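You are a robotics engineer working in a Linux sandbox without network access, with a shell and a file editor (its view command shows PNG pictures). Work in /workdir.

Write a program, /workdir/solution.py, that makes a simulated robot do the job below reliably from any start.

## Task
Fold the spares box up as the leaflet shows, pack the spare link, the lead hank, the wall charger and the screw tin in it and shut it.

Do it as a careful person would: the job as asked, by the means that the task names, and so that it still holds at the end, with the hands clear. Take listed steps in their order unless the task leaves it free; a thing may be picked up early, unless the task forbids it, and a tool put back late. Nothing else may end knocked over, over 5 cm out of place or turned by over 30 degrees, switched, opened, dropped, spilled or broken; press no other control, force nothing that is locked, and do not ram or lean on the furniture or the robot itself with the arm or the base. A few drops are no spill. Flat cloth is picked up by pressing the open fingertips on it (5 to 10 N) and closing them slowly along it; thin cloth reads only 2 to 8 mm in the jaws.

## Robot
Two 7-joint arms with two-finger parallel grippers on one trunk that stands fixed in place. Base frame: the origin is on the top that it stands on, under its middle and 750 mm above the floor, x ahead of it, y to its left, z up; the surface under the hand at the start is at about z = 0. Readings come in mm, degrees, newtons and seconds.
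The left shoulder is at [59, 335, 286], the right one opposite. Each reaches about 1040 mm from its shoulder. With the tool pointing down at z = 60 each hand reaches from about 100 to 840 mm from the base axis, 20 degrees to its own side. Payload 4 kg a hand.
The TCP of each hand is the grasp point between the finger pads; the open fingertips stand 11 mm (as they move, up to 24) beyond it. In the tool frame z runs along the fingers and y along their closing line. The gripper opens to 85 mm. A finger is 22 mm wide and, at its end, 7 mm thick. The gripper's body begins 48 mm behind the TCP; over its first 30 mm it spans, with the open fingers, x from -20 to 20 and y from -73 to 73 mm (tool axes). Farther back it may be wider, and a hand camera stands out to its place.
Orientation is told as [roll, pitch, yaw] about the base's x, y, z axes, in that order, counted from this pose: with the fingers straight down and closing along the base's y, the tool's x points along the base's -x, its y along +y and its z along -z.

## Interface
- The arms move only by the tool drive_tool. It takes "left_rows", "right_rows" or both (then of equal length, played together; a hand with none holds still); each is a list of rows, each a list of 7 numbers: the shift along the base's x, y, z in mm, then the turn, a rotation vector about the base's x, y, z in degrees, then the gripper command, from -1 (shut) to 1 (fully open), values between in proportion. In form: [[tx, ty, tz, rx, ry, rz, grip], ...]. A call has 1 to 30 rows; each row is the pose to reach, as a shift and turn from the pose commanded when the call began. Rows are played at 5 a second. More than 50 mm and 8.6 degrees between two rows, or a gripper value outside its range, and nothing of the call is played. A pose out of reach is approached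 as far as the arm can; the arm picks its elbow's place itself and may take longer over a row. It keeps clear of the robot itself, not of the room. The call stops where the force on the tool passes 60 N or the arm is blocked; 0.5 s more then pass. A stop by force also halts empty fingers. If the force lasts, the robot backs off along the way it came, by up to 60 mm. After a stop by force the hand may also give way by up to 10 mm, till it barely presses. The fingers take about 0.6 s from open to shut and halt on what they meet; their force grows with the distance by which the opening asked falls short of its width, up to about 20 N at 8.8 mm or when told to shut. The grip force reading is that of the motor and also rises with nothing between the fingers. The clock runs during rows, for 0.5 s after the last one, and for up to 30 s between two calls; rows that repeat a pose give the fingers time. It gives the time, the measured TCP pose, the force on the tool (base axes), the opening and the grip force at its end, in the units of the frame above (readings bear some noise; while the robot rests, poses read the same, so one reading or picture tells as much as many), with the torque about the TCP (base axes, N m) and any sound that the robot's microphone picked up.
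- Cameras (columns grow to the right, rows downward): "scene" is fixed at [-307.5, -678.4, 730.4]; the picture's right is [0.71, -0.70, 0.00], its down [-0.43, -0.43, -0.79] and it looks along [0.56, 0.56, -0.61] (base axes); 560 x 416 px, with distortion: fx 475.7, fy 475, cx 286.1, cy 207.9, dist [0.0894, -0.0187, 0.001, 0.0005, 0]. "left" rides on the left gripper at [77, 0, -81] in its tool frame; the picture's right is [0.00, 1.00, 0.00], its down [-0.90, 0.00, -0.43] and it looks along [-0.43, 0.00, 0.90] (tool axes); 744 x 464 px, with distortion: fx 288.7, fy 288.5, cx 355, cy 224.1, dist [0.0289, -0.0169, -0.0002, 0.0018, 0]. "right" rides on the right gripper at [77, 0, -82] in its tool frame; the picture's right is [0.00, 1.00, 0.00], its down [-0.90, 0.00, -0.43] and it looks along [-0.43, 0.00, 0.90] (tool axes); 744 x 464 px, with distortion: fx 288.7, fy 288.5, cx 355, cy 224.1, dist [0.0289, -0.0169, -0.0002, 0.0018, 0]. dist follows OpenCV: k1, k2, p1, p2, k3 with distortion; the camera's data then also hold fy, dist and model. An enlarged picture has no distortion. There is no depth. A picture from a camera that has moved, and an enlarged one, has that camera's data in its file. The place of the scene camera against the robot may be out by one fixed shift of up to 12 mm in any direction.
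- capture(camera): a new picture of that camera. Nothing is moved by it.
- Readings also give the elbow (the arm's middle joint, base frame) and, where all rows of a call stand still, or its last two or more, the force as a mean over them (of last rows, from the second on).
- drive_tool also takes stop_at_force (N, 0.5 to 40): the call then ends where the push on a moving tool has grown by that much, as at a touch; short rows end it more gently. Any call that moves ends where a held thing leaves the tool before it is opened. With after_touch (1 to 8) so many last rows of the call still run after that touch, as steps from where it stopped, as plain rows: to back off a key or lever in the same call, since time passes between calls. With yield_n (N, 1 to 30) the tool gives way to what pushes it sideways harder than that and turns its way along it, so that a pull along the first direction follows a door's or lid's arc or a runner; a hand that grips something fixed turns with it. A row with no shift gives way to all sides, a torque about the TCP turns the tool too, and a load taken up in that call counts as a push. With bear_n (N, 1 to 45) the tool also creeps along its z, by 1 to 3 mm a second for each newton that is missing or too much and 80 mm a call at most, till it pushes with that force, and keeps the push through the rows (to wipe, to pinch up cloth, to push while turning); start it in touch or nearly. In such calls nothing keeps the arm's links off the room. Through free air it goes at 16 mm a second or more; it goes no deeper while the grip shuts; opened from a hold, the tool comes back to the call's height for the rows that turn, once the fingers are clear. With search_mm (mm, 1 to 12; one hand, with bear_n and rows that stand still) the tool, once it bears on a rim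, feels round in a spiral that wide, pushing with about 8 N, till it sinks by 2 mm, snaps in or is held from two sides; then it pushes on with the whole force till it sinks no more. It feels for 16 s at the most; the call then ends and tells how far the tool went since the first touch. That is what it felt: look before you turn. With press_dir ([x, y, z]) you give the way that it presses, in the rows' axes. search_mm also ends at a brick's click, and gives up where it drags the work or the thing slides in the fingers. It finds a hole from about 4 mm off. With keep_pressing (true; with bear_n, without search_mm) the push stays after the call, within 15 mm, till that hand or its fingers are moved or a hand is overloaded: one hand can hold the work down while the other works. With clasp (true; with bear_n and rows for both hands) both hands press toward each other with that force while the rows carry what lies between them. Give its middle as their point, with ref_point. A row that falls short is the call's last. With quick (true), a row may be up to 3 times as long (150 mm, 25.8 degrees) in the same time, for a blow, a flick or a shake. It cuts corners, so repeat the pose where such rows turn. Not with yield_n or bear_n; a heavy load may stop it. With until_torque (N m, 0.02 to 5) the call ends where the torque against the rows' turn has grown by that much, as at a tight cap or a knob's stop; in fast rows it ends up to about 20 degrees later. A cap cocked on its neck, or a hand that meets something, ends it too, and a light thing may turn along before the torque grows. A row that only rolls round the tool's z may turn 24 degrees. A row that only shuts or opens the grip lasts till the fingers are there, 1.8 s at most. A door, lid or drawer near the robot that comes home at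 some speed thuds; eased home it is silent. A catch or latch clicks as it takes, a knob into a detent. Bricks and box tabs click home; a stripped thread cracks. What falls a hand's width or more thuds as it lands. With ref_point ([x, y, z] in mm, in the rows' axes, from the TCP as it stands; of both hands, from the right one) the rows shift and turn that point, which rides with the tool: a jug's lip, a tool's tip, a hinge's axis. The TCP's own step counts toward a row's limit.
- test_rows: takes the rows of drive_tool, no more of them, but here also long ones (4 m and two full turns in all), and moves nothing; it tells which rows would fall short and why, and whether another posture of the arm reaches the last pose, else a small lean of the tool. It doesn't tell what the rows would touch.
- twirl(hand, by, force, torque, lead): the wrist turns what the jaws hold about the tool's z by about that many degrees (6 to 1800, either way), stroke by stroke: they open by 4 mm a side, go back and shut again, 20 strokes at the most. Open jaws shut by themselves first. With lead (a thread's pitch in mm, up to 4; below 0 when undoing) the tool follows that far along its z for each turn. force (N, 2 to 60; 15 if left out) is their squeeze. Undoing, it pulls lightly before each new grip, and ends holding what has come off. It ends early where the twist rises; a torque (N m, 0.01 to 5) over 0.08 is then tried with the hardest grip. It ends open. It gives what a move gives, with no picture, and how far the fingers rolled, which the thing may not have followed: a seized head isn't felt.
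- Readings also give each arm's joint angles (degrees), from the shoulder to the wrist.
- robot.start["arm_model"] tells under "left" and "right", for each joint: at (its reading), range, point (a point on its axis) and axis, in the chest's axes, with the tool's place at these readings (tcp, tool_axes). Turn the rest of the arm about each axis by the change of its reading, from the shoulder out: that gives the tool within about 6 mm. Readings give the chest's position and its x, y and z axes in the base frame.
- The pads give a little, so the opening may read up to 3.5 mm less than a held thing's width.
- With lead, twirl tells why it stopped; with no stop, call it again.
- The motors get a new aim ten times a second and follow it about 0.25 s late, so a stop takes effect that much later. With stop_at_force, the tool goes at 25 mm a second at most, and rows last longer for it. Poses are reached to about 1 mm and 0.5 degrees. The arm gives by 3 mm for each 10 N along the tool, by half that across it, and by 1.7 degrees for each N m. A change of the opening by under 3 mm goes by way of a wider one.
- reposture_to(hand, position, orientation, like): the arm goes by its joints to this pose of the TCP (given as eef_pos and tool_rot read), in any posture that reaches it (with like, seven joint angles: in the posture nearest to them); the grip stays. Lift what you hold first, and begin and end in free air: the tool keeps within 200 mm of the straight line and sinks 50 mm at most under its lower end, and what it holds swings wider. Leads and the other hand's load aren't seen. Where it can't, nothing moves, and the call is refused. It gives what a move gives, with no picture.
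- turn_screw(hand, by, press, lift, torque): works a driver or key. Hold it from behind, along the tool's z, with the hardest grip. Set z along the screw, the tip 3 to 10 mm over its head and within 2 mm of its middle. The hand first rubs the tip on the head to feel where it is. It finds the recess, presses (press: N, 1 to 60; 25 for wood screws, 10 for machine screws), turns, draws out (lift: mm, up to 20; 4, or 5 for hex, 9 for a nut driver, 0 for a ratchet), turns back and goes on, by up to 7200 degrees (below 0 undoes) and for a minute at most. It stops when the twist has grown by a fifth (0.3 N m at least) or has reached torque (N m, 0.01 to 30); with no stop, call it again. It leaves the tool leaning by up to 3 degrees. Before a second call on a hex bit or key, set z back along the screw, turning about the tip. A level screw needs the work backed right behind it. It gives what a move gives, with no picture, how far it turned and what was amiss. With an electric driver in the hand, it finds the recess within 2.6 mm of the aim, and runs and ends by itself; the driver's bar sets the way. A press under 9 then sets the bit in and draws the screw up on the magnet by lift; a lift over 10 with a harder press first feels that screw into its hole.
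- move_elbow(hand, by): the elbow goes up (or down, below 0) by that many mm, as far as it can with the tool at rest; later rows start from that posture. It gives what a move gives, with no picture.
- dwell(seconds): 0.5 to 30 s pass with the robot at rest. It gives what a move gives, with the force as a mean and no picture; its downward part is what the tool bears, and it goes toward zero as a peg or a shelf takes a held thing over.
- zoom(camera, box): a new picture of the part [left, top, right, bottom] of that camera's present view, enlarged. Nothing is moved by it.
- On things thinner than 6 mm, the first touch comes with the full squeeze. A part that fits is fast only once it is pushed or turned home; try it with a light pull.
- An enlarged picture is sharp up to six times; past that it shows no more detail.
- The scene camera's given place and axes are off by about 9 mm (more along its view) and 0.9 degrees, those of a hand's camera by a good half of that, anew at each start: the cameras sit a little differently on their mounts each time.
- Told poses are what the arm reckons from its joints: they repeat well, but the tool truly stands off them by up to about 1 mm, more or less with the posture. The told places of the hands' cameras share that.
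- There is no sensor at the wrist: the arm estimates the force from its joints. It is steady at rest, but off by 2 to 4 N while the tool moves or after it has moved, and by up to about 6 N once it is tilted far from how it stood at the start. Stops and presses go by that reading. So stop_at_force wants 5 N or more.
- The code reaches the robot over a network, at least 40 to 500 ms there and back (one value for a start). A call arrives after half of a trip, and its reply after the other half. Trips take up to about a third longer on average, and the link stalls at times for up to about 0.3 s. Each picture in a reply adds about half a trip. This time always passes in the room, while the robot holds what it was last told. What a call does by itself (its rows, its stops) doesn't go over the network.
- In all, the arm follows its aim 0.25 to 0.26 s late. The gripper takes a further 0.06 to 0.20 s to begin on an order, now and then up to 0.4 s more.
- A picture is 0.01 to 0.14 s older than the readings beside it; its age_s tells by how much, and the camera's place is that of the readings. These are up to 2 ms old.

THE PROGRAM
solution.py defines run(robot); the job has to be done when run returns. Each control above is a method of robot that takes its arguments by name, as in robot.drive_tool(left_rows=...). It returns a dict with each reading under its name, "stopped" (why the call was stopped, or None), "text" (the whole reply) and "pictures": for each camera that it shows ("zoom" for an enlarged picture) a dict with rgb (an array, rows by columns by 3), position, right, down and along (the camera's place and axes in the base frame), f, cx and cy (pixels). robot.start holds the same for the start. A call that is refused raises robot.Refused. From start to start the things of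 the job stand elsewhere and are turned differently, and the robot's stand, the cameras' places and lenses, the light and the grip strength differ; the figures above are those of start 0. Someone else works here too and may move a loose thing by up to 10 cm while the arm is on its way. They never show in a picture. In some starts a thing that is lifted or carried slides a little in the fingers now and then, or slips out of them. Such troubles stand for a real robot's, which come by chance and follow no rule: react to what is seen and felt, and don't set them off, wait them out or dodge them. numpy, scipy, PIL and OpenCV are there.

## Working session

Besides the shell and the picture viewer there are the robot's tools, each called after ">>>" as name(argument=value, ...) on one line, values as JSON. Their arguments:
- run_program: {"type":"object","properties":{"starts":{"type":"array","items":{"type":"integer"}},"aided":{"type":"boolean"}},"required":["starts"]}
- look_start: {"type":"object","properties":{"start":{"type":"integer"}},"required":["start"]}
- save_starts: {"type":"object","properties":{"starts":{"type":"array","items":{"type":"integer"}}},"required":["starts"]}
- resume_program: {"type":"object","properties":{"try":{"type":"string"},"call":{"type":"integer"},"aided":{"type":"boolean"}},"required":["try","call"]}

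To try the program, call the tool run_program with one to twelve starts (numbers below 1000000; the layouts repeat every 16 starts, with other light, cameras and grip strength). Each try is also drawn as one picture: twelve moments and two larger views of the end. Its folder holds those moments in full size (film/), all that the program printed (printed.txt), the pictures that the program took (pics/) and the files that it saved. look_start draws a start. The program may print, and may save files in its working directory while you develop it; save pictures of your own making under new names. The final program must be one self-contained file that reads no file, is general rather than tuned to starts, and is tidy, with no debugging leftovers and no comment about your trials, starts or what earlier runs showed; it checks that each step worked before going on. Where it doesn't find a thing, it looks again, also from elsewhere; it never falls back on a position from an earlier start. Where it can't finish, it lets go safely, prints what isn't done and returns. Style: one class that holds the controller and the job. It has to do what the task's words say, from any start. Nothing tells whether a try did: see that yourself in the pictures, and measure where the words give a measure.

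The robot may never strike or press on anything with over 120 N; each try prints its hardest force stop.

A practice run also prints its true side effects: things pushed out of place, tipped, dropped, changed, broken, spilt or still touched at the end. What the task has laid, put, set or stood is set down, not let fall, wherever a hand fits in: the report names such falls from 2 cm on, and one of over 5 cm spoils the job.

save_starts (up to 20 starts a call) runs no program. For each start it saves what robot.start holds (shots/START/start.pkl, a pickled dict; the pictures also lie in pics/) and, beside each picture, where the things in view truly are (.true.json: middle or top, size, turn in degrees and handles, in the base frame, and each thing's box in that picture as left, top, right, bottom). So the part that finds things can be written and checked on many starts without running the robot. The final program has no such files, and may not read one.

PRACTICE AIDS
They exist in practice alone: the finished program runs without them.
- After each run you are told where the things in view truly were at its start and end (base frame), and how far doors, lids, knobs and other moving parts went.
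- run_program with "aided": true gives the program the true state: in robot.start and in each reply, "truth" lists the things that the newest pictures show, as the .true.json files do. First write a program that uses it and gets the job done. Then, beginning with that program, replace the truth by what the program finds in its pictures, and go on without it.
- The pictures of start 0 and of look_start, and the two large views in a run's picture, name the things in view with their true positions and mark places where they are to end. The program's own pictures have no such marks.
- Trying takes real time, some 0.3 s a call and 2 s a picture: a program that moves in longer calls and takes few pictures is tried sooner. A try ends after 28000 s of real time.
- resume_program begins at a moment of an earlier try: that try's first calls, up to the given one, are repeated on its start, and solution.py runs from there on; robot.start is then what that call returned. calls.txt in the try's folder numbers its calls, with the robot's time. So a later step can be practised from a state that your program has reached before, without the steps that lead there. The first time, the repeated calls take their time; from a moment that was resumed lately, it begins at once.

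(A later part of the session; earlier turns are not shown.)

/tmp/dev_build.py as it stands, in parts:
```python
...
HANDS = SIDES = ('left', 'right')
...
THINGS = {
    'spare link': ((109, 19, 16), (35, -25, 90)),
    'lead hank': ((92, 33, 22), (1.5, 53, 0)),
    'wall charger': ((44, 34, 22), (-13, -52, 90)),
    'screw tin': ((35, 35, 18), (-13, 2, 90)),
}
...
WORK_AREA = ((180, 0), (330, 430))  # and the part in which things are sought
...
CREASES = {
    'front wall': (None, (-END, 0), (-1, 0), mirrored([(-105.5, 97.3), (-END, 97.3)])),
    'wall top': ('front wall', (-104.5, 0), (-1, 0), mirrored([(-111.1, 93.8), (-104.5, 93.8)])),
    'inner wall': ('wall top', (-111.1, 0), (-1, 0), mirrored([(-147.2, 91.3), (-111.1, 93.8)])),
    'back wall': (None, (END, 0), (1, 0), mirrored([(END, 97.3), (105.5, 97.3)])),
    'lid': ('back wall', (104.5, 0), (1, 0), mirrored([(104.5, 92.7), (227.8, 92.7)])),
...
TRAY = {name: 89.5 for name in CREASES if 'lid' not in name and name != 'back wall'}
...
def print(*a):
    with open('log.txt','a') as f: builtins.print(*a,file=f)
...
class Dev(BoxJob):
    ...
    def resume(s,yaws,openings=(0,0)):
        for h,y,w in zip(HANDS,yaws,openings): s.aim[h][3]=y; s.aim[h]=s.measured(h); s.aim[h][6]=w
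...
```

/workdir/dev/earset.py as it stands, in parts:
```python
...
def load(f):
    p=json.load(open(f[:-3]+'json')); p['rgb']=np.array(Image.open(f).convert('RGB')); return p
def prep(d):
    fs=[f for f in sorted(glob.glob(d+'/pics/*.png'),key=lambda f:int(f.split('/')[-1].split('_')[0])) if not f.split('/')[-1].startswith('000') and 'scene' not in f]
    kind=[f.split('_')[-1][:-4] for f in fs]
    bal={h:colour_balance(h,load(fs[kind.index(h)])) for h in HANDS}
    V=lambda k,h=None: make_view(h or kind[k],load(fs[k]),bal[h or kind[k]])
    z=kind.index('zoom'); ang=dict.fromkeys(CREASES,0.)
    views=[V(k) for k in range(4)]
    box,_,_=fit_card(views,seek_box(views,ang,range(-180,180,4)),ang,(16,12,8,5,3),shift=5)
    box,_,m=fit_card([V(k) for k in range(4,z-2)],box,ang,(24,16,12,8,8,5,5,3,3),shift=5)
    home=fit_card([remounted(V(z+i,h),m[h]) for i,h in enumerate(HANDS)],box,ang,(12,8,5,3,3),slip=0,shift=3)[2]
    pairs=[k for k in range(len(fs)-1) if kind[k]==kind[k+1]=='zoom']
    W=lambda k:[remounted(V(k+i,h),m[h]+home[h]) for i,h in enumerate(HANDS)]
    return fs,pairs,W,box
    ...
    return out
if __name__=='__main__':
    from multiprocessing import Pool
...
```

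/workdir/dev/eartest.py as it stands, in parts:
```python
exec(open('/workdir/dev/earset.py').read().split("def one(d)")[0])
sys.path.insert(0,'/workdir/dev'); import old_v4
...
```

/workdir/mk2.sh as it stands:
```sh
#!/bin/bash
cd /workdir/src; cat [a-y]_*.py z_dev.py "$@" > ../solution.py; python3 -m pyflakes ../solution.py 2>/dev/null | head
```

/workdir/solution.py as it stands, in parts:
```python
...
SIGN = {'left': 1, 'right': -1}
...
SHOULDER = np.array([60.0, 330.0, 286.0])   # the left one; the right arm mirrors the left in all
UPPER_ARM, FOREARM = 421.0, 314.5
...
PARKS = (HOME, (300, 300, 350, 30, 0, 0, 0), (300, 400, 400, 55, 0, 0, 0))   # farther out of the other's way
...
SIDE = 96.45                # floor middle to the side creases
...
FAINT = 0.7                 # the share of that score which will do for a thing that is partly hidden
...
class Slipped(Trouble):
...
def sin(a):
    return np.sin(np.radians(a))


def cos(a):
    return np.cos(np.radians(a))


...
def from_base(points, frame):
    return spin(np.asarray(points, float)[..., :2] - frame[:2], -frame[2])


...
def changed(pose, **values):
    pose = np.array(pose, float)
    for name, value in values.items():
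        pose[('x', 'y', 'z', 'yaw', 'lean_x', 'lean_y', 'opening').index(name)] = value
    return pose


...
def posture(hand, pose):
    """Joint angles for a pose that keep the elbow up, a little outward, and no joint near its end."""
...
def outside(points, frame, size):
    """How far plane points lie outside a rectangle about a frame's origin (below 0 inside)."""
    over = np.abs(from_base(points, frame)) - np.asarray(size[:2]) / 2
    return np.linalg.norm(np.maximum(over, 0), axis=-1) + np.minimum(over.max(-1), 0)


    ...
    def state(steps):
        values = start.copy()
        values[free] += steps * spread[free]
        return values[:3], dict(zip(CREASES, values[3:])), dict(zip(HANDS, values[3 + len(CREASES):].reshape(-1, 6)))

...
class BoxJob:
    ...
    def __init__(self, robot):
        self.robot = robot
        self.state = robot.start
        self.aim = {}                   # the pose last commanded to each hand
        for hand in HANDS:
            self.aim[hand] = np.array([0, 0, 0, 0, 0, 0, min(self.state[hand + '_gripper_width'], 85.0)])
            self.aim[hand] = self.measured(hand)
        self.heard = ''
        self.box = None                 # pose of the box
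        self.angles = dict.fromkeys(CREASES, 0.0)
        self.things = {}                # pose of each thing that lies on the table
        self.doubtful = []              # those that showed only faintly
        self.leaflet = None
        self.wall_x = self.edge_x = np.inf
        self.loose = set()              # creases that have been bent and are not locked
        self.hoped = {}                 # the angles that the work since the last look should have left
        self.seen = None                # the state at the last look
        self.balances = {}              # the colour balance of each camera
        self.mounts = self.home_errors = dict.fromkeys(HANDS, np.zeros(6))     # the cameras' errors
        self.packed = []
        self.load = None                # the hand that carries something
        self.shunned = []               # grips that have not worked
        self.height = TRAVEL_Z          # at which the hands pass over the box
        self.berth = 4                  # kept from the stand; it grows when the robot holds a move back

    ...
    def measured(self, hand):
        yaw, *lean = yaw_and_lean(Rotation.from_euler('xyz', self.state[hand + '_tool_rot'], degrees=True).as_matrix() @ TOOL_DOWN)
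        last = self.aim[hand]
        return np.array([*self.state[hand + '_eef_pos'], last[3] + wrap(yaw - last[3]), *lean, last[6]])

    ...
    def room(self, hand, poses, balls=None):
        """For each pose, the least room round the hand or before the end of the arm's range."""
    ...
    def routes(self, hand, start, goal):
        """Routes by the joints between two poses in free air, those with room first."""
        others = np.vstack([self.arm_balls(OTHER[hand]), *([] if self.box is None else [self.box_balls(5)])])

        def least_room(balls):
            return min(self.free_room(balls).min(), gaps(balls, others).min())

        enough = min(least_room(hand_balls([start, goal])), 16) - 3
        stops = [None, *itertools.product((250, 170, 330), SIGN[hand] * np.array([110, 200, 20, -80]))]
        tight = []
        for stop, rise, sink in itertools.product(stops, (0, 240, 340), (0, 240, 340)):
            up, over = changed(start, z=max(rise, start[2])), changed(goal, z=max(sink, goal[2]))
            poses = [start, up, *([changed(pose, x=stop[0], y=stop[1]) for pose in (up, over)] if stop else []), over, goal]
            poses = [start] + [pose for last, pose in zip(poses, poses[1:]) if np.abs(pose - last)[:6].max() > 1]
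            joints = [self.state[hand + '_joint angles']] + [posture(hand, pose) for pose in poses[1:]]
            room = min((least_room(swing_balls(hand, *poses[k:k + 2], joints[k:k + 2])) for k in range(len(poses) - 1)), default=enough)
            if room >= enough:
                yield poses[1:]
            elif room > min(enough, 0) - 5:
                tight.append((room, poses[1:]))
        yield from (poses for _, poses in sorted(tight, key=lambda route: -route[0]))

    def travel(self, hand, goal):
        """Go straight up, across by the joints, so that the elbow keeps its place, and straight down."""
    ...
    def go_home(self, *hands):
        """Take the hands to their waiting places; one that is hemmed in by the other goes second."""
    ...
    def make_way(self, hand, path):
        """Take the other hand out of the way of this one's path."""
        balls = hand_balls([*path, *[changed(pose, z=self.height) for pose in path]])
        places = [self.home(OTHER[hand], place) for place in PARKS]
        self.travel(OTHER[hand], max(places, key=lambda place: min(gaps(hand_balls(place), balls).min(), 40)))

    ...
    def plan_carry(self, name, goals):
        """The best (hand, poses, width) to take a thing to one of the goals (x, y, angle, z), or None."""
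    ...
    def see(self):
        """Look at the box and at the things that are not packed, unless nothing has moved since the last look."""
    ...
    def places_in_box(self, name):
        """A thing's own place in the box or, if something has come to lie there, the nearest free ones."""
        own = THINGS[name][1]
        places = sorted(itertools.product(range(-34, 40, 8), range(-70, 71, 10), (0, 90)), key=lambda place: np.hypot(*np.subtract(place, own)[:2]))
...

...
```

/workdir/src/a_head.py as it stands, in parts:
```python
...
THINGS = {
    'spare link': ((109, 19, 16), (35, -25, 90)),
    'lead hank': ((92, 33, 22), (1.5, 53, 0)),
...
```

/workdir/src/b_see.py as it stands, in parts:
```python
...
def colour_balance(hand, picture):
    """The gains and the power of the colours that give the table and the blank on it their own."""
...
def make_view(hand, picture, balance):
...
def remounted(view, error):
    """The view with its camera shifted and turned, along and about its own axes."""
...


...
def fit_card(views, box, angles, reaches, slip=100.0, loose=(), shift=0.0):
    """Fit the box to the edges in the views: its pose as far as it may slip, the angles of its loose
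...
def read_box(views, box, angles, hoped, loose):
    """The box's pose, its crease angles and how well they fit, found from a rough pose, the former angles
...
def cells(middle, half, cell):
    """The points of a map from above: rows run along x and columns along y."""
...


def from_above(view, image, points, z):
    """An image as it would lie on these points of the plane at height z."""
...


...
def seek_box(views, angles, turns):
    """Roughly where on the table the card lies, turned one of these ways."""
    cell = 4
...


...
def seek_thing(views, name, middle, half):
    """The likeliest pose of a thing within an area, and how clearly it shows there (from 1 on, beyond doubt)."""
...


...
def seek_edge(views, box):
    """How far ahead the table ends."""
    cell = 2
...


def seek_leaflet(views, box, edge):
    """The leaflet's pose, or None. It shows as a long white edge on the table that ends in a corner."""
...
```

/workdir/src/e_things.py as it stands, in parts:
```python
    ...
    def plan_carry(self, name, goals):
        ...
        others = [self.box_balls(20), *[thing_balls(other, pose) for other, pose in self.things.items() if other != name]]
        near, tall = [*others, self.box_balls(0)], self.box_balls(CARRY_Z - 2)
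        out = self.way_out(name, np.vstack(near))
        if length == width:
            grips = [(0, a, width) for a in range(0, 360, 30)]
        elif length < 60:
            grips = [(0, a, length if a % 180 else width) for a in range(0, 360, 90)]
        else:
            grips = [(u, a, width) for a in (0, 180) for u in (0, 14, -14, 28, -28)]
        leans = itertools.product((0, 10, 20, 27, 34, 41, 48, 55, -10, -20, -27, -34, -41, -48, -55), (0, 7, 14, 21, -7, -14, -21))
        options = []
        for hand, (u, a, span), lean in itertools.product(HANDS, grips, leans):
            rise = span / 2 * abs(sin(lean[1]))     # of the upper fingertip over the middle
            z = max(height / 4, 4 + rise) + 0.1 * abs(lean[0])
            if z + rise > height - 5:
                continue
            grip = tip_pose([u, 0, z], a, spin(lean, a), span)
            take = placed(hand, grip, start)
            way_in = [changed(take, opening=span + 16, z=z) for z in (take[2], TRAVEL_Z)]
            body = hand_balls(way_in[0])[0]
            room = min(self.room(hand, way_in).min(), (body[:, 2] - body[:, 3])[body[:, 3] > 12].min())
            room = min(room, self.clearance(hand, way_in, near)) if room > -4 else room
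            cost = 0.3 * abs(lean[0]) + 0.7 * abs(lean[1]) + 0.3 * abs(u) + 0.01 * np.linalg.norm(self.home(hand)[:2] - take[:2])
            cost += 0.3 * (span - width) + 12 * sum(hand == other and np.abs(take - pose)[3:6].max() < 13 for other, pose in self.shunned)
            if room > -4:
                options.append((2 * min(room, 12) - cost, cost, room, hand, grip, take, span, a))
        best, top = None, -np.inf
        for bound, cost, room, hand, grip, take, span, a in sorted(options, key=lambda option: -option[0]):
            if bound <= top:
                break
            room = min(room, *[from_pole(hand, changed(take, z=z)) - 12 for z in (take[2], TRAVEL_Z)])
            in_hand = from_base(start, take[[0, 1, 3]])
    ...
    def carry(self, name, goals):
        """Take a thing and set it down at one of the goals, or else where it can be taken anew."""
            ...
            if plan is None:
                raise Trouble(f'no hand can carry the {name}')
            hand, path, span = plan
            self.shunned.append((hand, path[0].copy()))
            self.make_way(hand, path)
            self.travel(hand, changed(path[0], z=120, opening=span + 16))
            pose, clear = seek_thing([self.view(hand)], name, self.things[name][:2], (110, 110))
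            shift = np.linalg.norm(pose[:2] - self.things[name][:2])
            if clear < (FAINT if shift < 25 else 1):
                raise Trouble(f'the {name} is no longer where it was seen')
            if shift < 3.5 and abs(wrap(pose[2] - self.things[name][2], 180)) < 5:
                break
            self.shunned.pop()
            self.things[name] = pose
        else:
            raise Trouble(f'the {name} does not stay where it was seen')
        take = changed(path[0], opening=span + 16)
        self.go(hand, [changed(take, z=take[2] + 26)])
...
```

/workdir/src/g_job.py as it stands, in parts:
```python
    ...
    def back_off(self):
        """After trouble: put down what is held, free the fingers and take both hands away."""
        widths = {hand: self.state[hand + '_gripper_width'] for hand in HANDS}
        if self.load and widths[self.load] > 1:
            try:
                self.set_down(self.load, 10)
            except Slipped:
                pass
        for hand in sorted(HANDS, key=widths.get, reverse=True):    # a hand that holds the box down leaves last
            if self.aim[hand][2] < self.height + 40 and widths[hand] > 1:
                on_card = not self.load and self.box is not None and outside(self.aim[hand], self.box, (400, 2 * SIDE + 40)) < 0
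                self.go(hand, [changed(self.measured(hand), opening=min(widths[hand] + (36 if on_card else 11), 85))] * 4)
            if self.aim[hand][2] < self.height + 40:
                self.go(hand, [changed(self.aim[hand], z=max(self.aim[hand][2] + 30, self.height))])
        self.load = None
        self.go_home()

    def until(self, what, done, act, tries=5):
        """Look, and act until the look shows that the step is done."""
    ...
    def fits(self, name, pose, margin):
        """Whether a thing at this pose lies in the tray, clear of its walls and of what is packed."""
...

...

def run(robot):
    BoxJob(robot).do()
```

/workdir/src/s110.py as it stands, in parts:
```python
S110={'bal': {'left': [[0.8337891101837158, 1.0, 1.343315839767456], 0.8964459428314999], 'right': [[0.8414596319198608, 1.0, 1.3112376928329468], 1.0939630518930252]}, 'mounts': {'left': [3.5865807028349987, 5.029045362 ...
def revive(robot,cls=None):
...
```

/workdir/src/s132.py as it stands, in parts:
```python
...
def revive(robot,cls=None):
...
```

View /workdir/dev/seq241.png

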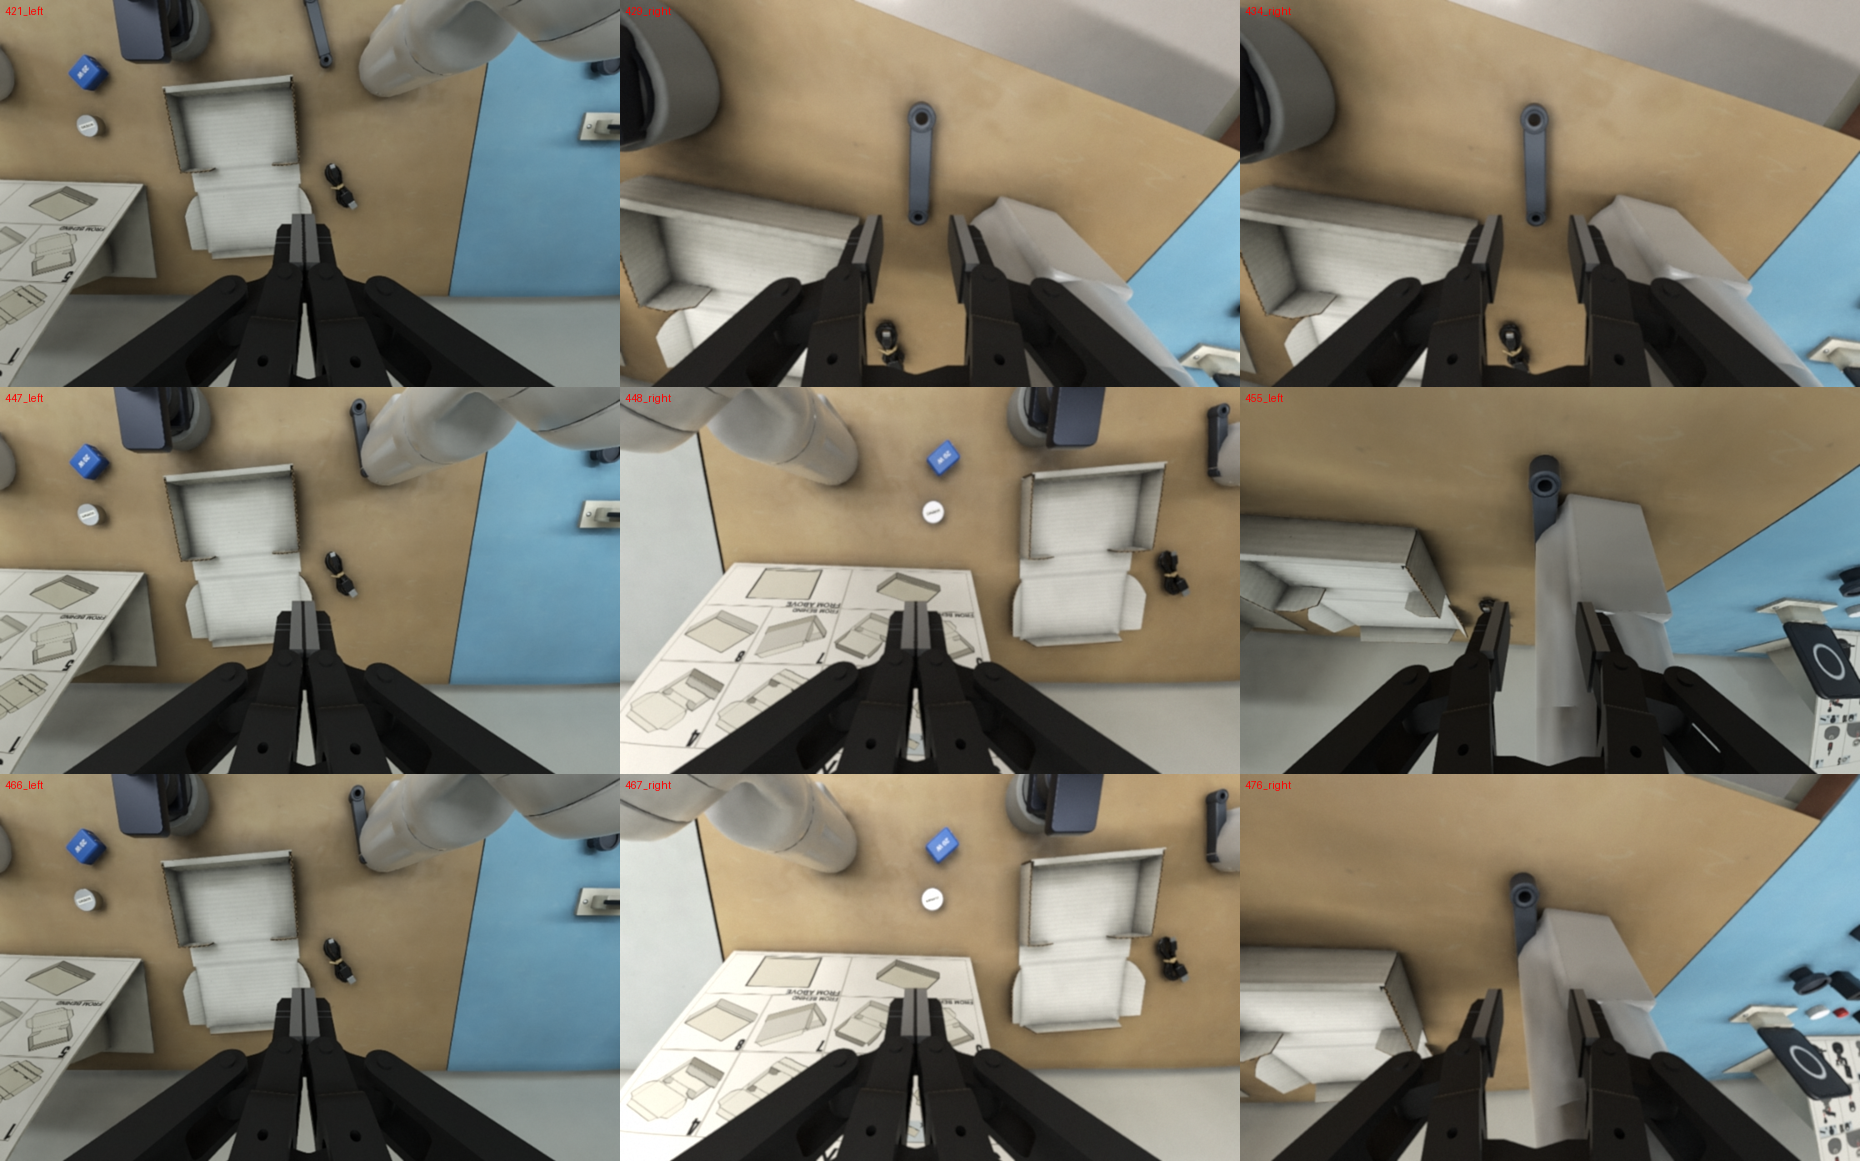

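View /workdir/dev/ends.png

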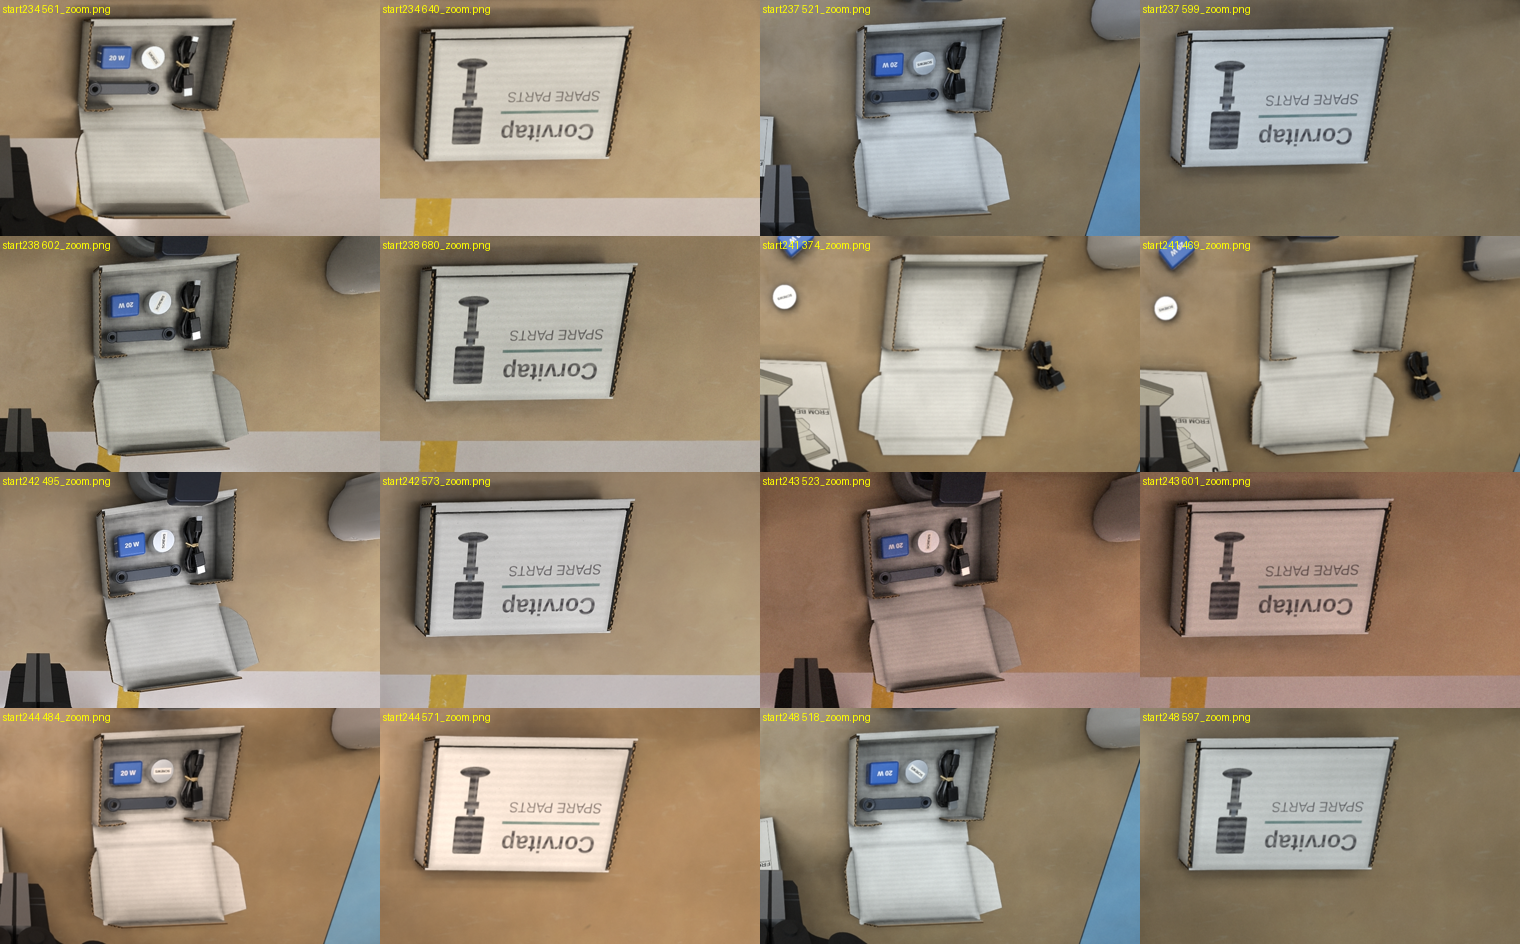

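```bash
cd /workdir; cat src/s110.py; cat > dev/replay241.py <<'EOF'
exec(open('/workdir/dev/earset.py').read().split("def prep(d)")[0])
np.set_printoptions(suppress=True,precision=1,linewidth=200)
d='/workdir/runs/101_start241'
fs=[f for f in sorted(glob.glob(d+'/pics/*.png'),key=lambda f:int(f.split('/')[-1].split('_')[0])) if not f.split('/')[-1].startswith('000') and 'scene' not in f]
kind=[f.split('_')[-1][:-4] for f in fs]; num=[int(f.split('/')[-1][:3]) for f in fs]
bal={h:colour_balance(h,load(fs[kind.index(h)])) for h in HANDS}
V=lambda k,h=None: make_view(h or kind[k],load(fs[k]),bal[h or kind[k]])
z=kind.index('zoom'); ang=dict.fromkeys(CREASES,0.)
views=[V(k) for k in range(4)]
box,_,_=fit_card(views,seek_box(views,ang,range(-180,180,4)),ang,(16,12,8,5,3),shift=5)
box,_,m=fit_card([V(k) for k in range(4,z-2)],box,ang,(24,16,12,8,8,5,5,3,3),shift=5)
home=fit_card([remounted(V(z+i,h),m[h]) for i,h in enumerate(HANDS)],box,ang,(12,8,5,3,3),slip=0,shift=3)[2]
vs=[remounted(v,m[v.hand]) for v in views]
edge=seek_edge(vs[:2],box); leaf=seek_leaflet(vs,box,edge); print(box,edge,leaf)
P=lambda n,h=None,at=0: remounted(V(num.index(n),h),m[h or kind[num.index(n)]]+at*home[h or kind[num.index(n)]])
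ang.update(TRAY); ang.update({'left lid wing':46,'right lid wing':40,'lid flap':90}); loose={'left lid wing','right lid wing','lid flap'}
box,ang,q=read_box([P(449,'left',1),P(450,'right',1)],np.array([154,86,5.]),ang,{},loose); print(box,q)
things={}
for a in (447,466):
    for n in THINGS:
        p,c=seek_thing([P(a,None,1),P(a+1,None,1)],n,*WORK_AREA); things[n]=p; print(a,n,p,'%.2f'%c)
for a in (455,476): print(a,*seek_thing([P(a)],'spare link',things['spare link'][:2],(110,110)))
json.dump(dict(bal={h:[b[0].tolist(),float(b[1])] for h,b in bal.items()},mounts={h:x.tolist() for h,x in m.items()},home={h:x.tolist() for h,x in home.items()},edge=float(edge),leaf=leaf.tolist(),box=box.tolist(),ang={k:float(v) for k,v in ang.items()},things={k:v.tolist() for k,v in things.items()}),open('/workdir/dev/s241.json','w'))
pickle.dump({n:tuple(P(n)) for n in (429,434,455,476,447,448)},open('/workdir/dev/v241.pkl','wb'))
ims=[]
for n in (434,455,476):
    v=P(n); pts=cells((40,300),(110,110),0.4); im=np.clip(from_above(v,v.rgb,pts,0),0,255).astype(np.uint8).copy()
    for x in range(-60,151,20):
        r=int((x-pts[0,0,0])/0.4); cv2.line(im,(0,r),(550,r),(0,255,0),1); cv2.putText(im,str(x),(2,r),0,.4,(255,0,0))
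    for y in range(200,401,20):
        c=int((y-pts[0,0,1])/0.4); cv2.line(im,(c,0),(c,550),(0,255,0),1); cv2.putText(im,str(y),(c,10),0,.4,(255,0,0))
    cv2.circle(im,(int((330-pts[0,0,1])/0.4),int((60-pts[0,0,0])/0.4)),130,(255,0,255),1)
    ims.append(im)
Image.fromarray(np.hstack(ims)).save('/workdir/dev/base241.png')
EOF
python3 dev/replay241.py
```

```text
S110={'bal': {'left': [[0.8337891101837158, 1.0, 1.343315839767456], 0.8964459428314999], 'right': [[0.8414596319198608, 1.0, 1.3112376928329468], 1.0939630518930252]}, 'mounts': {'left': [3.5865807028349987, 5.0290453625982225, -8.346934499331987, -0.23659352736356007, 0.1537595181708278, 0.038013984908795165], 'right': [0.7764548963435773, -3.00047008698603, 1.6943202212130384, -0.5271168322324751, -0.15773236470851165, 0.021835323806052413]}, 'home': {'left': [-0.42700931292584127, 0.34153692133610536, 0.6398848242579798, -0.003430193946793714, 0.03930038183417592, 0.022934965941136257], 'right': [0.07345232719159837, 0.08712119351167603, 0.802135225223896, -0.03370491324172767, -0.04190805352103719, -0.0302197770692599]}, 'edge': 348.0, 'st': {'521': [[127.91847237772843, 23.58946725527691, 4.149293433275769], {'front wall': 89.5, 'wall top': 89.5, 'inner wall': 89.5, 'back wall': 0.0, 'lid': 0.0, 'lid flap': 88.09113894119731, 'left side': 89.5, 'left front ear': 89.5, 'left back ear': 89.5, 'left lid wing': 59.93299608148846, 'right side': 89.5, 'right front ear': 89.5, 'right back ear': 89.5, 'right lid wing': 120.0074068721527}], '536': [[175.55690100425485, 34.711976310371085, 0.10933849064072076], {'front wall': 89.5, 'wall top': 89.5, 'inner wall': 89.5, 'back wall': 0.0, 'lid': 0.0, 'lid flap': 90.96906245530437, 'left side': 89.5, 'left front ear': 89.5, 'left back ear': 89.5, 'left lid wing': 59.86948906766541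, 'right side': 89.5, 'right front ear': 89.5, 'right back ear': 89.5, 'right lid wing': 119.97481327155506}], '555': [[175.7192830863357, 36.436955067929205, 0.0928762025505789], {'front wall': 89.5, 'wall top': 89.5, 'inner wall': 89.5, 'back wall': 26.188128282976827, 'lid': 10.787504310963795, 'lid flap': 91.24985686745396, 'left side': 89.5, 'left front ear': 89.5, 'left back ear': 89.5, 'left lid wing': 59.509802228281615, 'right side': 89.5, 'right front ear': 89.5, 'right back ear': 89.5, 'right lid wing': 48.103380544284455}], '574': [[175.6768309962744, 37.79659740041852, -0.3513328293424929], {'front wall': 89.5, 'wall top': 89.5, 'inner wall': 89.5, 'back wall': 32.36441318237688, 'lid': 20.671604050840763, 'lid flap': 81.70693397169407, 'left side': 89.5, 'left front ear': 89.5, 'left back ear': 89.5, 'left lid wing': 60.39569711663279, 'right side': 89.5, 'right front ear': 89.5, 'right back ear': 89.5, 'right lid wing': 48.05026954354758}], '589': [[214.984088436559, 35.15935236359468, 0.07709777665029881], {'front wall': 89.5, 'wall top': 89.5, 'inner wall': 89.5, 'back wall': 31.46846149382167, 'lid': 21.974403034116698, 'lid flap': 82.73827369189738, 'left side': 89.5, 'left front ear': 89.5, 'left back ear': 89.5, 'left lid wing': 60.3396932494857, 'right side': 89.5, 'right front ear': 89.5, 'right back ear': 89.5, 'right lid wing': 46.971407523109924}], '615': [[212.6068418002713, 36.90605097258844, -0.4174169956905256], {'front wall': 89.5, 'wall top': 89.5, 'inner wall': 89.5, 'back wall': 26.47538796259555, 'lid': 61.03258239768113, 'lid flap': 79.47879839808499, 'left side': 89.5, 'left front ear': 89.5, 'left back ear': 89.5, 'left lid wing': 35.08288539002468, 'right side': 89.5, 'right front ear': 89.5, 'right back ear': 89.5, 'right lid wing':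 30.555884466297744}]}}
def revive(robot,cls=None):
    c=(cls or Dev)(robot); S=S110; t=robot.start['time']
    c.resume((0,0))
    for h in HANDS: c.aim[h]=c.home(h)
    c.balances={h:(np.array(b[0]),b[1]) for h,b in S['bal'].items()}
    c.mounts={h:np.array(m) for h,m in S['mounts'].items()}; c.home_errors={h:np.array(m) for h,m in S['home'].items()}
    c.edge_x=S['edge']; c.leaflet=np.array([-120,340,180.])
    box,ang=S['st']['536' if t<1400 else '589' if t<1500 else '615']
    c.box=np.array(box); c.angles=dict(ang); c.packed=list(THINGS)
    if t<1400: c.angles.update({'left lid wing':46,'right lid wing':46})
    c.things={n:np.array([*to_base(v[1][:2],c.box),v[1][2]]) for n,v in THINGS.items()}
    c.loose={'left lid wing','right lid wing','lid flap'}|({'lid','back wall'} if t>1400 else set())
    if t>1400: c.height=TRAVEL_Z+65
    return c
[194.   43.2  -0.2] 484.0 [ 338.1 -306.2  358. ]
[153.4  85.5   4.7] 0.8939800265706047
447 spare link [ 40 283  12] 1.06
447 lead hank [253 256  28] 2.44
447 wall charger [  69 -147  132] 1.89
447 screw tin [ 149 -161    0] 1.91
466 spare link [ 40 284  12] 1.06
466 lead hank [253 256  28] 2.45
466 wall charger [  69 -147  130] 1.90
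466 screw tin [ 149 -161    0] 1.91
455 [ 42 286  12] 0.64551526
476 [ 41 286  12] 0.64442724
```

View /workdir/dev/base241.png

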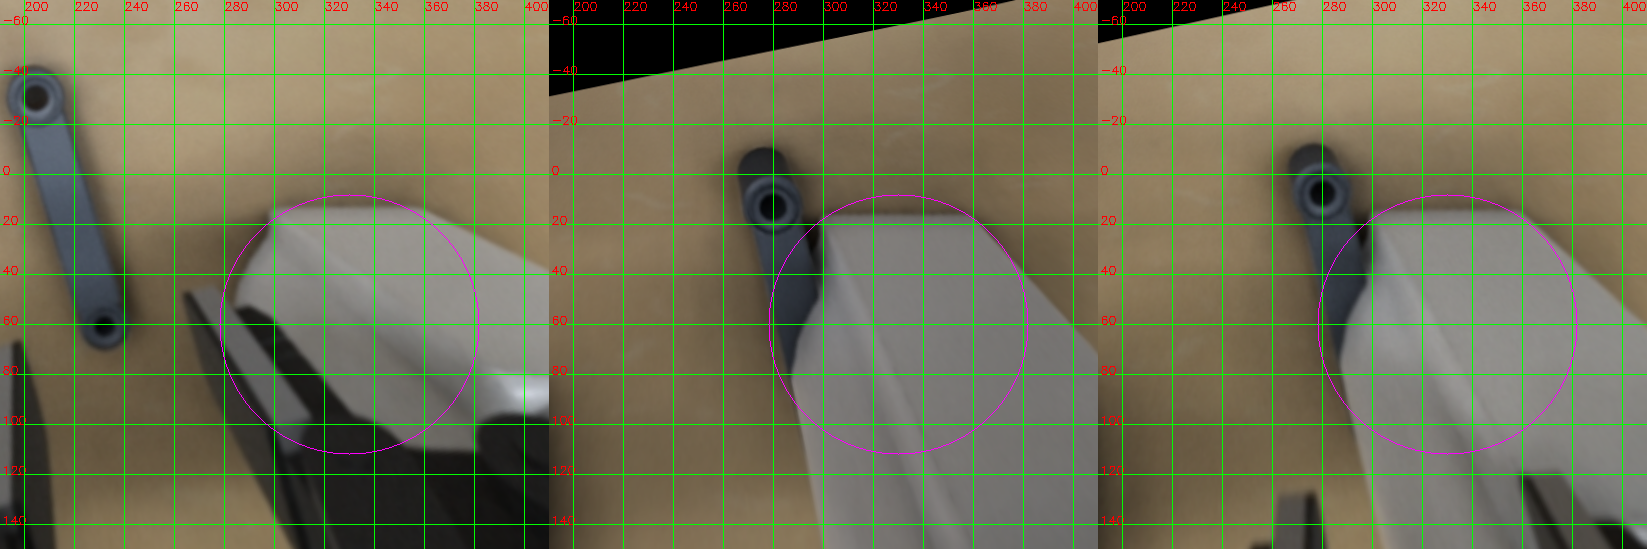

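```bash
cd /workdir; cat > dev/plan241.py <<'EOF'
import sys,json,time
sys.path.insert(0,'/workdir')
from solution import *
np.set_printoptions(suppress=True,precision=1,linewidth=200)
S=json.load(open('/workdir/dev/s241.json'))
def elbow(h,p):
    a,s=posture(h,p)[:2]; return SHOULDER*[1,SIGN[h],1]+UPPER_ARM*np.array([sin(s)*cos(a),-SIGN[h]*sin(s)*sin(a),cos(s)])
class Fake(BoxJob):
    log=False
    def __init__(s):
        st={}
        for h in HANDS: st.update({h+'_gripper_width':0,h+'_eef_pos':[0,0,0],h+'_tool_rot':[0,0,0]})
        super().__init__(type('R',(),{'start':st}))
        for h in HANDS: s.put(h,s.home(h))
        s.box=np.array(S['box']); s.angles=dict(S['ang']); s.things={k:np.array(v,float) for k,v in S['things'].items()}
        s.edge_x=S['edge']; s.wall_x=s.edge_x+14; s.leaflet=np.array(S['leaf'])
    def put(s,h,p):
        s.aim[h]=np.array(p,float); s.state[h+'_joint angles']=posture(h,s.aim[h]); s.state[h+'_elbow']=elbow(h,s.aim[h])
    def swing(s,h,p):
        s.put(h,changed(p,opening=s.aim[h][6]))
        if s.log: print('    swing',h,p,posture(h,p).round())
        return True
    def go(s,h,poses,*a,**k): s.put(h,poses[-1])
if __name__=='__main__':
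    c=Fake(); c.log=True
    for pose in ([40,283.5,12],[40,283.5,12],[41,286,12],[41,286,12],[40,287,13]):
        c.things['spare link']=np.array(pose,float)
        t=time.time(); plan=c.plan_carry('spare link',c.places_in_box('spare link'))
        if not plan: print(pose,'no plan'); continue
        hand,path,span=plan; print(pose,hand,'take',path[0],'u',from_base(path[0],np.array(pose)),'drawn',path[1],'put',path[-1],'%.1fs'%(time.time()-t),'room',c.room(hand,[changed(path[0],opening=35,z=z) for z in (path[0,2],120,150,180)]))
        c.shunned.append((hand,path[0].copy()))
        try:
            c.make_way(hand,path); c.travel(hand,changed(path[0],z=120,opening=35)); print('   there'); c.put(hand,changed(c.aim[hand],z=150,opening=46)); c.go_home(); print('   home')
        except Trouble as e:
            print('   ',e)
            for h in HANDS: c.put(h,c.home(h))
        if len(c.shunned)==2: c.shunned=[]
EOF
python3 dev/plan241.py
```

```text
[40, 283.5, 12] left take [ -0.7 274.9  27.5  12.  -33.3  -7.1  19. ] u [-41.6  -0. ] drawn [  6.6 233.5  30.5  12.  -33.3  -7.1  19. ] put [193.7  22.   29.5  94.7   2.8 -33.9  19. ] 1.8s room [0. 0. 0. 0.]
    swing right [ 300. -400.  400.  -55.    0.   -0.    0.] [-16.  -9.   0.  97.   0.  91. 141.]
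    swing left [ -0.7 274.9 240.   12.  -33.3  -7.1  35. ] [158.   2.   0. 130.   5.  82.   7.]
    swing left [ -0.7 274.9 140.   12.  -33.3  -7.1  35. ] [125.  22. -42. 140.  16.  59. -14.]
   there
    swing left [ -0.7 274.9 240.   12.  -33.3  -7.1  46. ] [158.   2.   0. 130.   5.  82.   7.]
    swing left [210. 190. 330.   0.  12.   0.   0.] [ 33.  -7.   0. 110.  -7.  87. 148.]
    swing right [ 210. -190.  330.   -0.   12.   -0.    0.] [ 33.  -7.   0. 110.  -7.  87. 148.]
   home
[40, 283.5, 12] right take [  5.1 273.1  29.8  12.  -18.1 -11.   19. ] u [-36.3  -2.9] drawn [ 12.4 231.8  32.8  12.  -18.1 -11.   19. ] put [184.5  99.3  31.8 -85.3  -8.6  19.4  19. ] 1.6s room [-1.6 -1.6 -1.6 -1.6]
    swing left [300. 400. 400.  55.   0.   0.   0.] [-16.  -9.   0.  97.   0.  91. 141.]
    swing right [ 170. -110.  330.   -0.   12.   -0.    0.] [ 52.  -3.   0. 107.  -9.  84. 130.]
    swing right [ 170.  -110.   240.    12.   -18.1  -11.    35. ] [ 85. -14.   0. 136.  23.  48.  93.]
    swing right [  5.1 273.1 240.   12.  -18.1 -11.   35. ] [ 94.  40. -23.  67.  37.  74.  70.]
    swing right [  5.1 273.1 140.   12.  -18.1 -11.   35. ] [ 94.  46. -22.  76.  42.  62.  62.]
   there
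    swing right [  5.1 273.1 240.   12.  -18.1 -11.   46. ] [ 94.  40. -23.  67.  37.  74.  70.]
    swing right [ 170.  -110.   240.    12.   -18.1  -11.    46. ] [ 85. -14.   0. 136.  23.  48.  93.]
    swing right [ 170. -110.  330.   -0.   12.   -0.    0.] [ 52.  -3.   0. 107.  -9.  84. 130.]
    swing right [ 210. -190.  330.   -0.   12.   -0.    0.] [ 33.  -7.   0. 110.  -7.  87. 148.]
    swing left [210. 190. 330.   0.  12.   0.   0.] [ 33.  -7.   0. 110.  -7.  87. 148.]
   home
[41, 286, 12] right take [  6.1 275.6  29.8  12.  -18.1 -11.   19. ] u [-36.3  -2.9] drawn [ 13.4 234.3  32.8  12.  -18.1 -11.   19. ] put [184.5  99.3  31.8 -85.3  -8.6  19.4  19. ] 1.9s room [-3.7 -3.7 -3.7 -3.7]
    swing left [300. 400. 400.  55.   0.   0.   0.] [-16.  -9.   0.  97.   0.  91. 141.]
    swing right [ 170. -110.  330.   -0.   12.   -0.    0.] [ 52.  -3.   0. 107.  -9.  84. 130.]
    swing right [ 170.  -110.   240.    12.   -18.1  -11.    35. ] [ 85. -14.   0. 136.  23.  48.  93.]
    swing right [  6.1 275.6 240.   12.  -18.1 -11.   35. ] [ 94.  40. -23.  67.  37.  75.  71.]
    swing right [  6.1 275.6 140.   12.  -18.1 -11.   35. ] [ 94.  46. -22.  76.  42.  63.  63.]
   there
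    swing right [  6.1 275.6 240.   12.  -18.1 -11.   46. ] [ 94.  40. -23.  67.  37.  75.  71.]
    swing right [ 170.  -110.   240.    12.   -18.1  -11.    46. ] [ 85. -14.   0. 136.  23.  48.  93.]
    swing right [ 170. -110.  330.   -0.   12.   -0.    0.] [ 52.  -3.   0. 107.  -9.  84. 130.]
    swing right [ 210. -190.  330.   -0.   12.   -0.    0.] [ 33.  -7.   0. 110.  -7.  87. 148.]
    swing left [210. 190. 330.   0.  12.   0.   0.] [ 33.  -7.   0. 110.  -7.  87. 148.]
   home
[41, 286, 12] left take [ -2.5 279.5  27.4  12.  -41.6  -1.7  19. ] u [-43.9   2.7] drawn [  4.8 238.2  30.4  12.  -41.6  -1.7  19. ] put [191.2  19.4  29.4  94.7  -3.7 -41.4  19. ] 1.8s room [-2.1 -2.1 -2.1 -2.1]
    swing right [ 300. -400.  400.  -55.    0.   -0.    0.] [-16.  -9.   0.  97.   0.  91. 141.]
    swing left [ -2.5 279.5 240.   12.  -41.6  -1.7  35. ] [161.   8.  -7. 129.   7.  84.  -4.]
    swing left [ -2.5 279.5 140.   12.  -41.6  -1.7  35. ] [143.  27. -32. 137.  16.  63. -23.]
   there
    swing left [ -2.5 279.5 240.   12.  -41.6  -1.7  46. ] [161.   8.  -7. 129.   7.  84.  -4.]
    swing left [210. 190. 330.   0.  12.   0.   0.] [ 33.  -7.   0. 110.  -7.  87. 148.]
    swing right [ 210. -190.  330.   -0.   12.   -0.    0.] [ 33.  -7.   0. 110.  -7.  87. 148.]
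   home
[40, 287, 13] left take [ -0.5 277.6  27.5  13.  -33.1  -7.6  19. ] u [-41.6  -0. ] drawn [  7.8 230.4  30.5  13.  -33.1  -7.6  19. ] put [193.7  22.   29.5  94.7   2.8 -33.9  19. ] 1.6s room [-1.1 -1.1 -1.1 -1.1]
    swing right [ 300. -400.  400.  -55.    0.   -0.    0.] [-16.  -9.   0.  97.   0.  91. 141.]
    swing left [ -0.5 277.6 240.   13.  -33.1  -7.6  35. ] [158.   2.   0. 130.   5.  82.   7.]
    swing left [ -0.5 277.6 140.   13.  -33.1  -7.6  35. ] [125.  22. -42. 140.  15.  59. -15.]
   there
    swing left [ -0.5 277.6 240.   13.  -33.1  -7.6  46. ] [158.   2.   0. 130.   5.  82.   7.]
    swing left [210. 190. 330.   0.  12.   0.   0.] [ 33.  -7.   0. 110.  -7.  87. 148.]
    swing right [ 210. -190.  330.   -0.   12.   -0.    0.] [ 33.  -7.   0. 110.  -7.  87. 148.]
   home
```

```bash
cd /workdir; python3 - <<'EOF'
import json
p='src/g_job.py'; s=open(p).read()
old=s[s.index("            if self.aim[hand][2] < self.height + 40 and widths[hand] > 1:"):s.index("        self.load = None\n        self.go_home()")]
new="""            on_card = self.box is not None and outside(self.aim[hand], self.box, (480, 2 * SIDE + 40)) < 0
            if self.aim[hand][2] < (self.height + 40 if on_card else 100):
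                if widths[hand] > 1:
                    self.go(hand, [changed(self.measured(hand), opening=min(widths[hand] + (36 if on_card else 11), 85))] * 4)
                up = changed(self.aim[hand], z=max(self.aim[hand][2] + 30, self.height))
                self.go(hand, [up] if on_card else [up, changed(up, opening=0)])
"""
print(old)
open(p,'w').write(s.replace(old,new).replace("on_card = self.box is not None and outside(self.aim[hand], self.box, (480","on_card = not self.load and self.box is not None and outside(self.aim[hand], self.box, (480"))
p='src/e_things.py'; s=open(p).read()
old="            if clear < (FAINT if shift < 25 else 1):\n"
new="            if clear < (FAINT / 2 if shift < 8 else FAINT if shift < 25 else 1):      # the robot may hide much of it\n"
assert old in s; s=s.replace(old,new)
old="for u in (0, 14, -14, 28, -28)]"
new="for u in (0, 14, -14, 28, -28, 40, -40) if abs(u) < length / 2 - 12]"
assert old in s; s=s.replace(old,new)
old="            cost = 0.3 * abs(lean[0]) + 0.7 * abs(lean[1]) + 0.3 * abs(u) + 0.01 * np.linalg.norm(self.home(hand)[:2] - take[:2])\n"
new="            cost = 0.3 * abs(lean[0]) + 0.7 * abs(lean[1]) + 0.01 * np.linalg.norm(self.home(hand)[:2] - take[:2])\n            cost += np.interp(abs(u), (0, 28, 40), (0, 8.4, 20))\n"
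assert old in s; s=s.replace(old,new)
open(p,'w').write(s)
S=json.load(open('dev/s241.json'))
open('src/s241.py','w').write('S241=%r\n'%S+'''def revive(robot,cls=None):
    c=(cls or Dev)(robot); S=S241
    c.resume((0,0))
    for h in HANDS: c.aim[h]=c.home(h)
    c.balances={h:(np.array(b[0]),b[1]) for h,b in S['bal'].items()}
    c.mounts={h:np.array(m) for h,m in S['mounts'].items()}; c.home_errors={h:np.array(m) for h,m in S['home'].items()}
    c.edge_x=S['edge']; c.wall_x=c.edge_x+14; c.leaflet=np.array(S['leaf'])
    c.box=np.array(S['box']); c.angles=dict(S['ang'])
    c.loose={'left lid wing','right lid wing','lid flap'}
    return c
''')
open('src/t13.py','w').write('''def run(robot):
    c=revive(robot); c.see()
    take=np.array([5.1,273.1,120,12,-18.1,-11,35])
    try:
        c.travel('left',c.home('left',PARKS[-1])); c.travel('right',take)
        print('there'); c.back_off(); print('back')
    except Trouble as e:
        print('STUCK',e); return
    name='spare link'
    try:
        c.until(f'pack the {name}', lambda: name in c.things and c.fits(name, c.things[name], 0), lambda _: c.carry(name, c.places_in_box(name)), 5)
    except Trouble as e: print('FAIL',e)
    print('END',c.things,c.berth)
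''')
EOF
cd src; cat [a-y]_*.py > ../solution.py; cd ..; python3 dev/plan241.py | grep -v "swing\|there\|home"; ./mk2.sh s241.py t13.py; cat sm.sh
```

```text
            if self.aim[hand][2] < self.height + 40 and widths[hand] > 1:
                on_card = not self.load and self.box is not None and outside(self.aim[hand], self.box, (400, 2 * SIDE + 40)) < 0
                self.go(hand, [changed(self.measured(hand), opening=min(widths[hand] + (36 if on_card else 11), 85))] * 4)
            if self.aim[hand][2] < self.height + 40:
                self.go(hand, [changed(self.aim[hand], z=max(self.aim[hand][2] + 30, self.height))])

[40, 283.5, 12] right take [ -2.  268.6  30.5  12.   -6.9 -15.8  19. ] u [-44.2  -5.8] drawn [  5.3 227.2  33.5  12.   -6.9 -15.8  19. ] put [180.9 106.9  32.5 -85.3 -14.8   8.8  19. ] 2.3s room [6. 6. 6. 6.]
[40, 283.5, 12] left take [ -0.7 274.9  27.5  12.  -33.3  -7.1  19. ] u [-41.6  -0. ] drawn [  6.6 233.5  30.5  12.  -33.3  -7.1  19. ] put [193.7  22.   29.5  94.7   2.8 -33.9  19. ] 2.2s room [0. 0. 0. 0.]
[41, 286, 12] right take [ -1.  271.1  30.5  12.   -6.9 -15.8  19. ] u [-44.2  -5.8] drawn [  6.3 229.7  33.5  12.   -6.9 -15.8  19. ] put [180.9 106.9  32.5 -85.3 -14.8   8.8  19. ] 2.5s room [3.3 3.3 3.3 3.3]
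[41, 286, 12] left take [ -2.5 279.5  27.4  12.  -41.6  -1.7  19. ] u [-43.9   2.7] drawn [  4.8 238.2  30.4  12.  -41.6  -1.7  19. ] put [191.2  19.4  29.4  94.7  -3.7 -41.4  19. ] 2.3s room [-2.1 -2.1 -2.1 -2.1]
[40, 287, 13] left take [ -0.5 277.6  27.5  13.  -33.1  -7.6  19. ] u [-41.6  -0. ] drawn [  7.8 230.4  30.5  13.  -33.1  -7.6  19. ] put [193.7  22.   29.5  94.7   2.8 -33.9  19. ] 2.2s room [-1.1 -1.1 -1.1 -1.1]
#!/bin/bash
# summary of a run number
for d in /workdir/runs/$1_start*; do echo -n "#### ${d##*_}: "; grep -E "^==|While|GAVE|END|REFUSED|click|Traceback|Error" $d/log.txt $d/printed.txt -h | cut -c1-110 | sed -E 's/ call [0-9]+//; s/== (fold|pack) the //; s/.*click.*/CLICK/; s/While trying to [a-z ]*: /!/; s/\{.*//' | uniq -c | sed -E 's/^ *1 //; s/^ *//' | tr '\n' '|' | sed -E 's/(left|right) (side|back ear|front ear|lid wing)\|/./g' | cut -c1-700; echo; done
```

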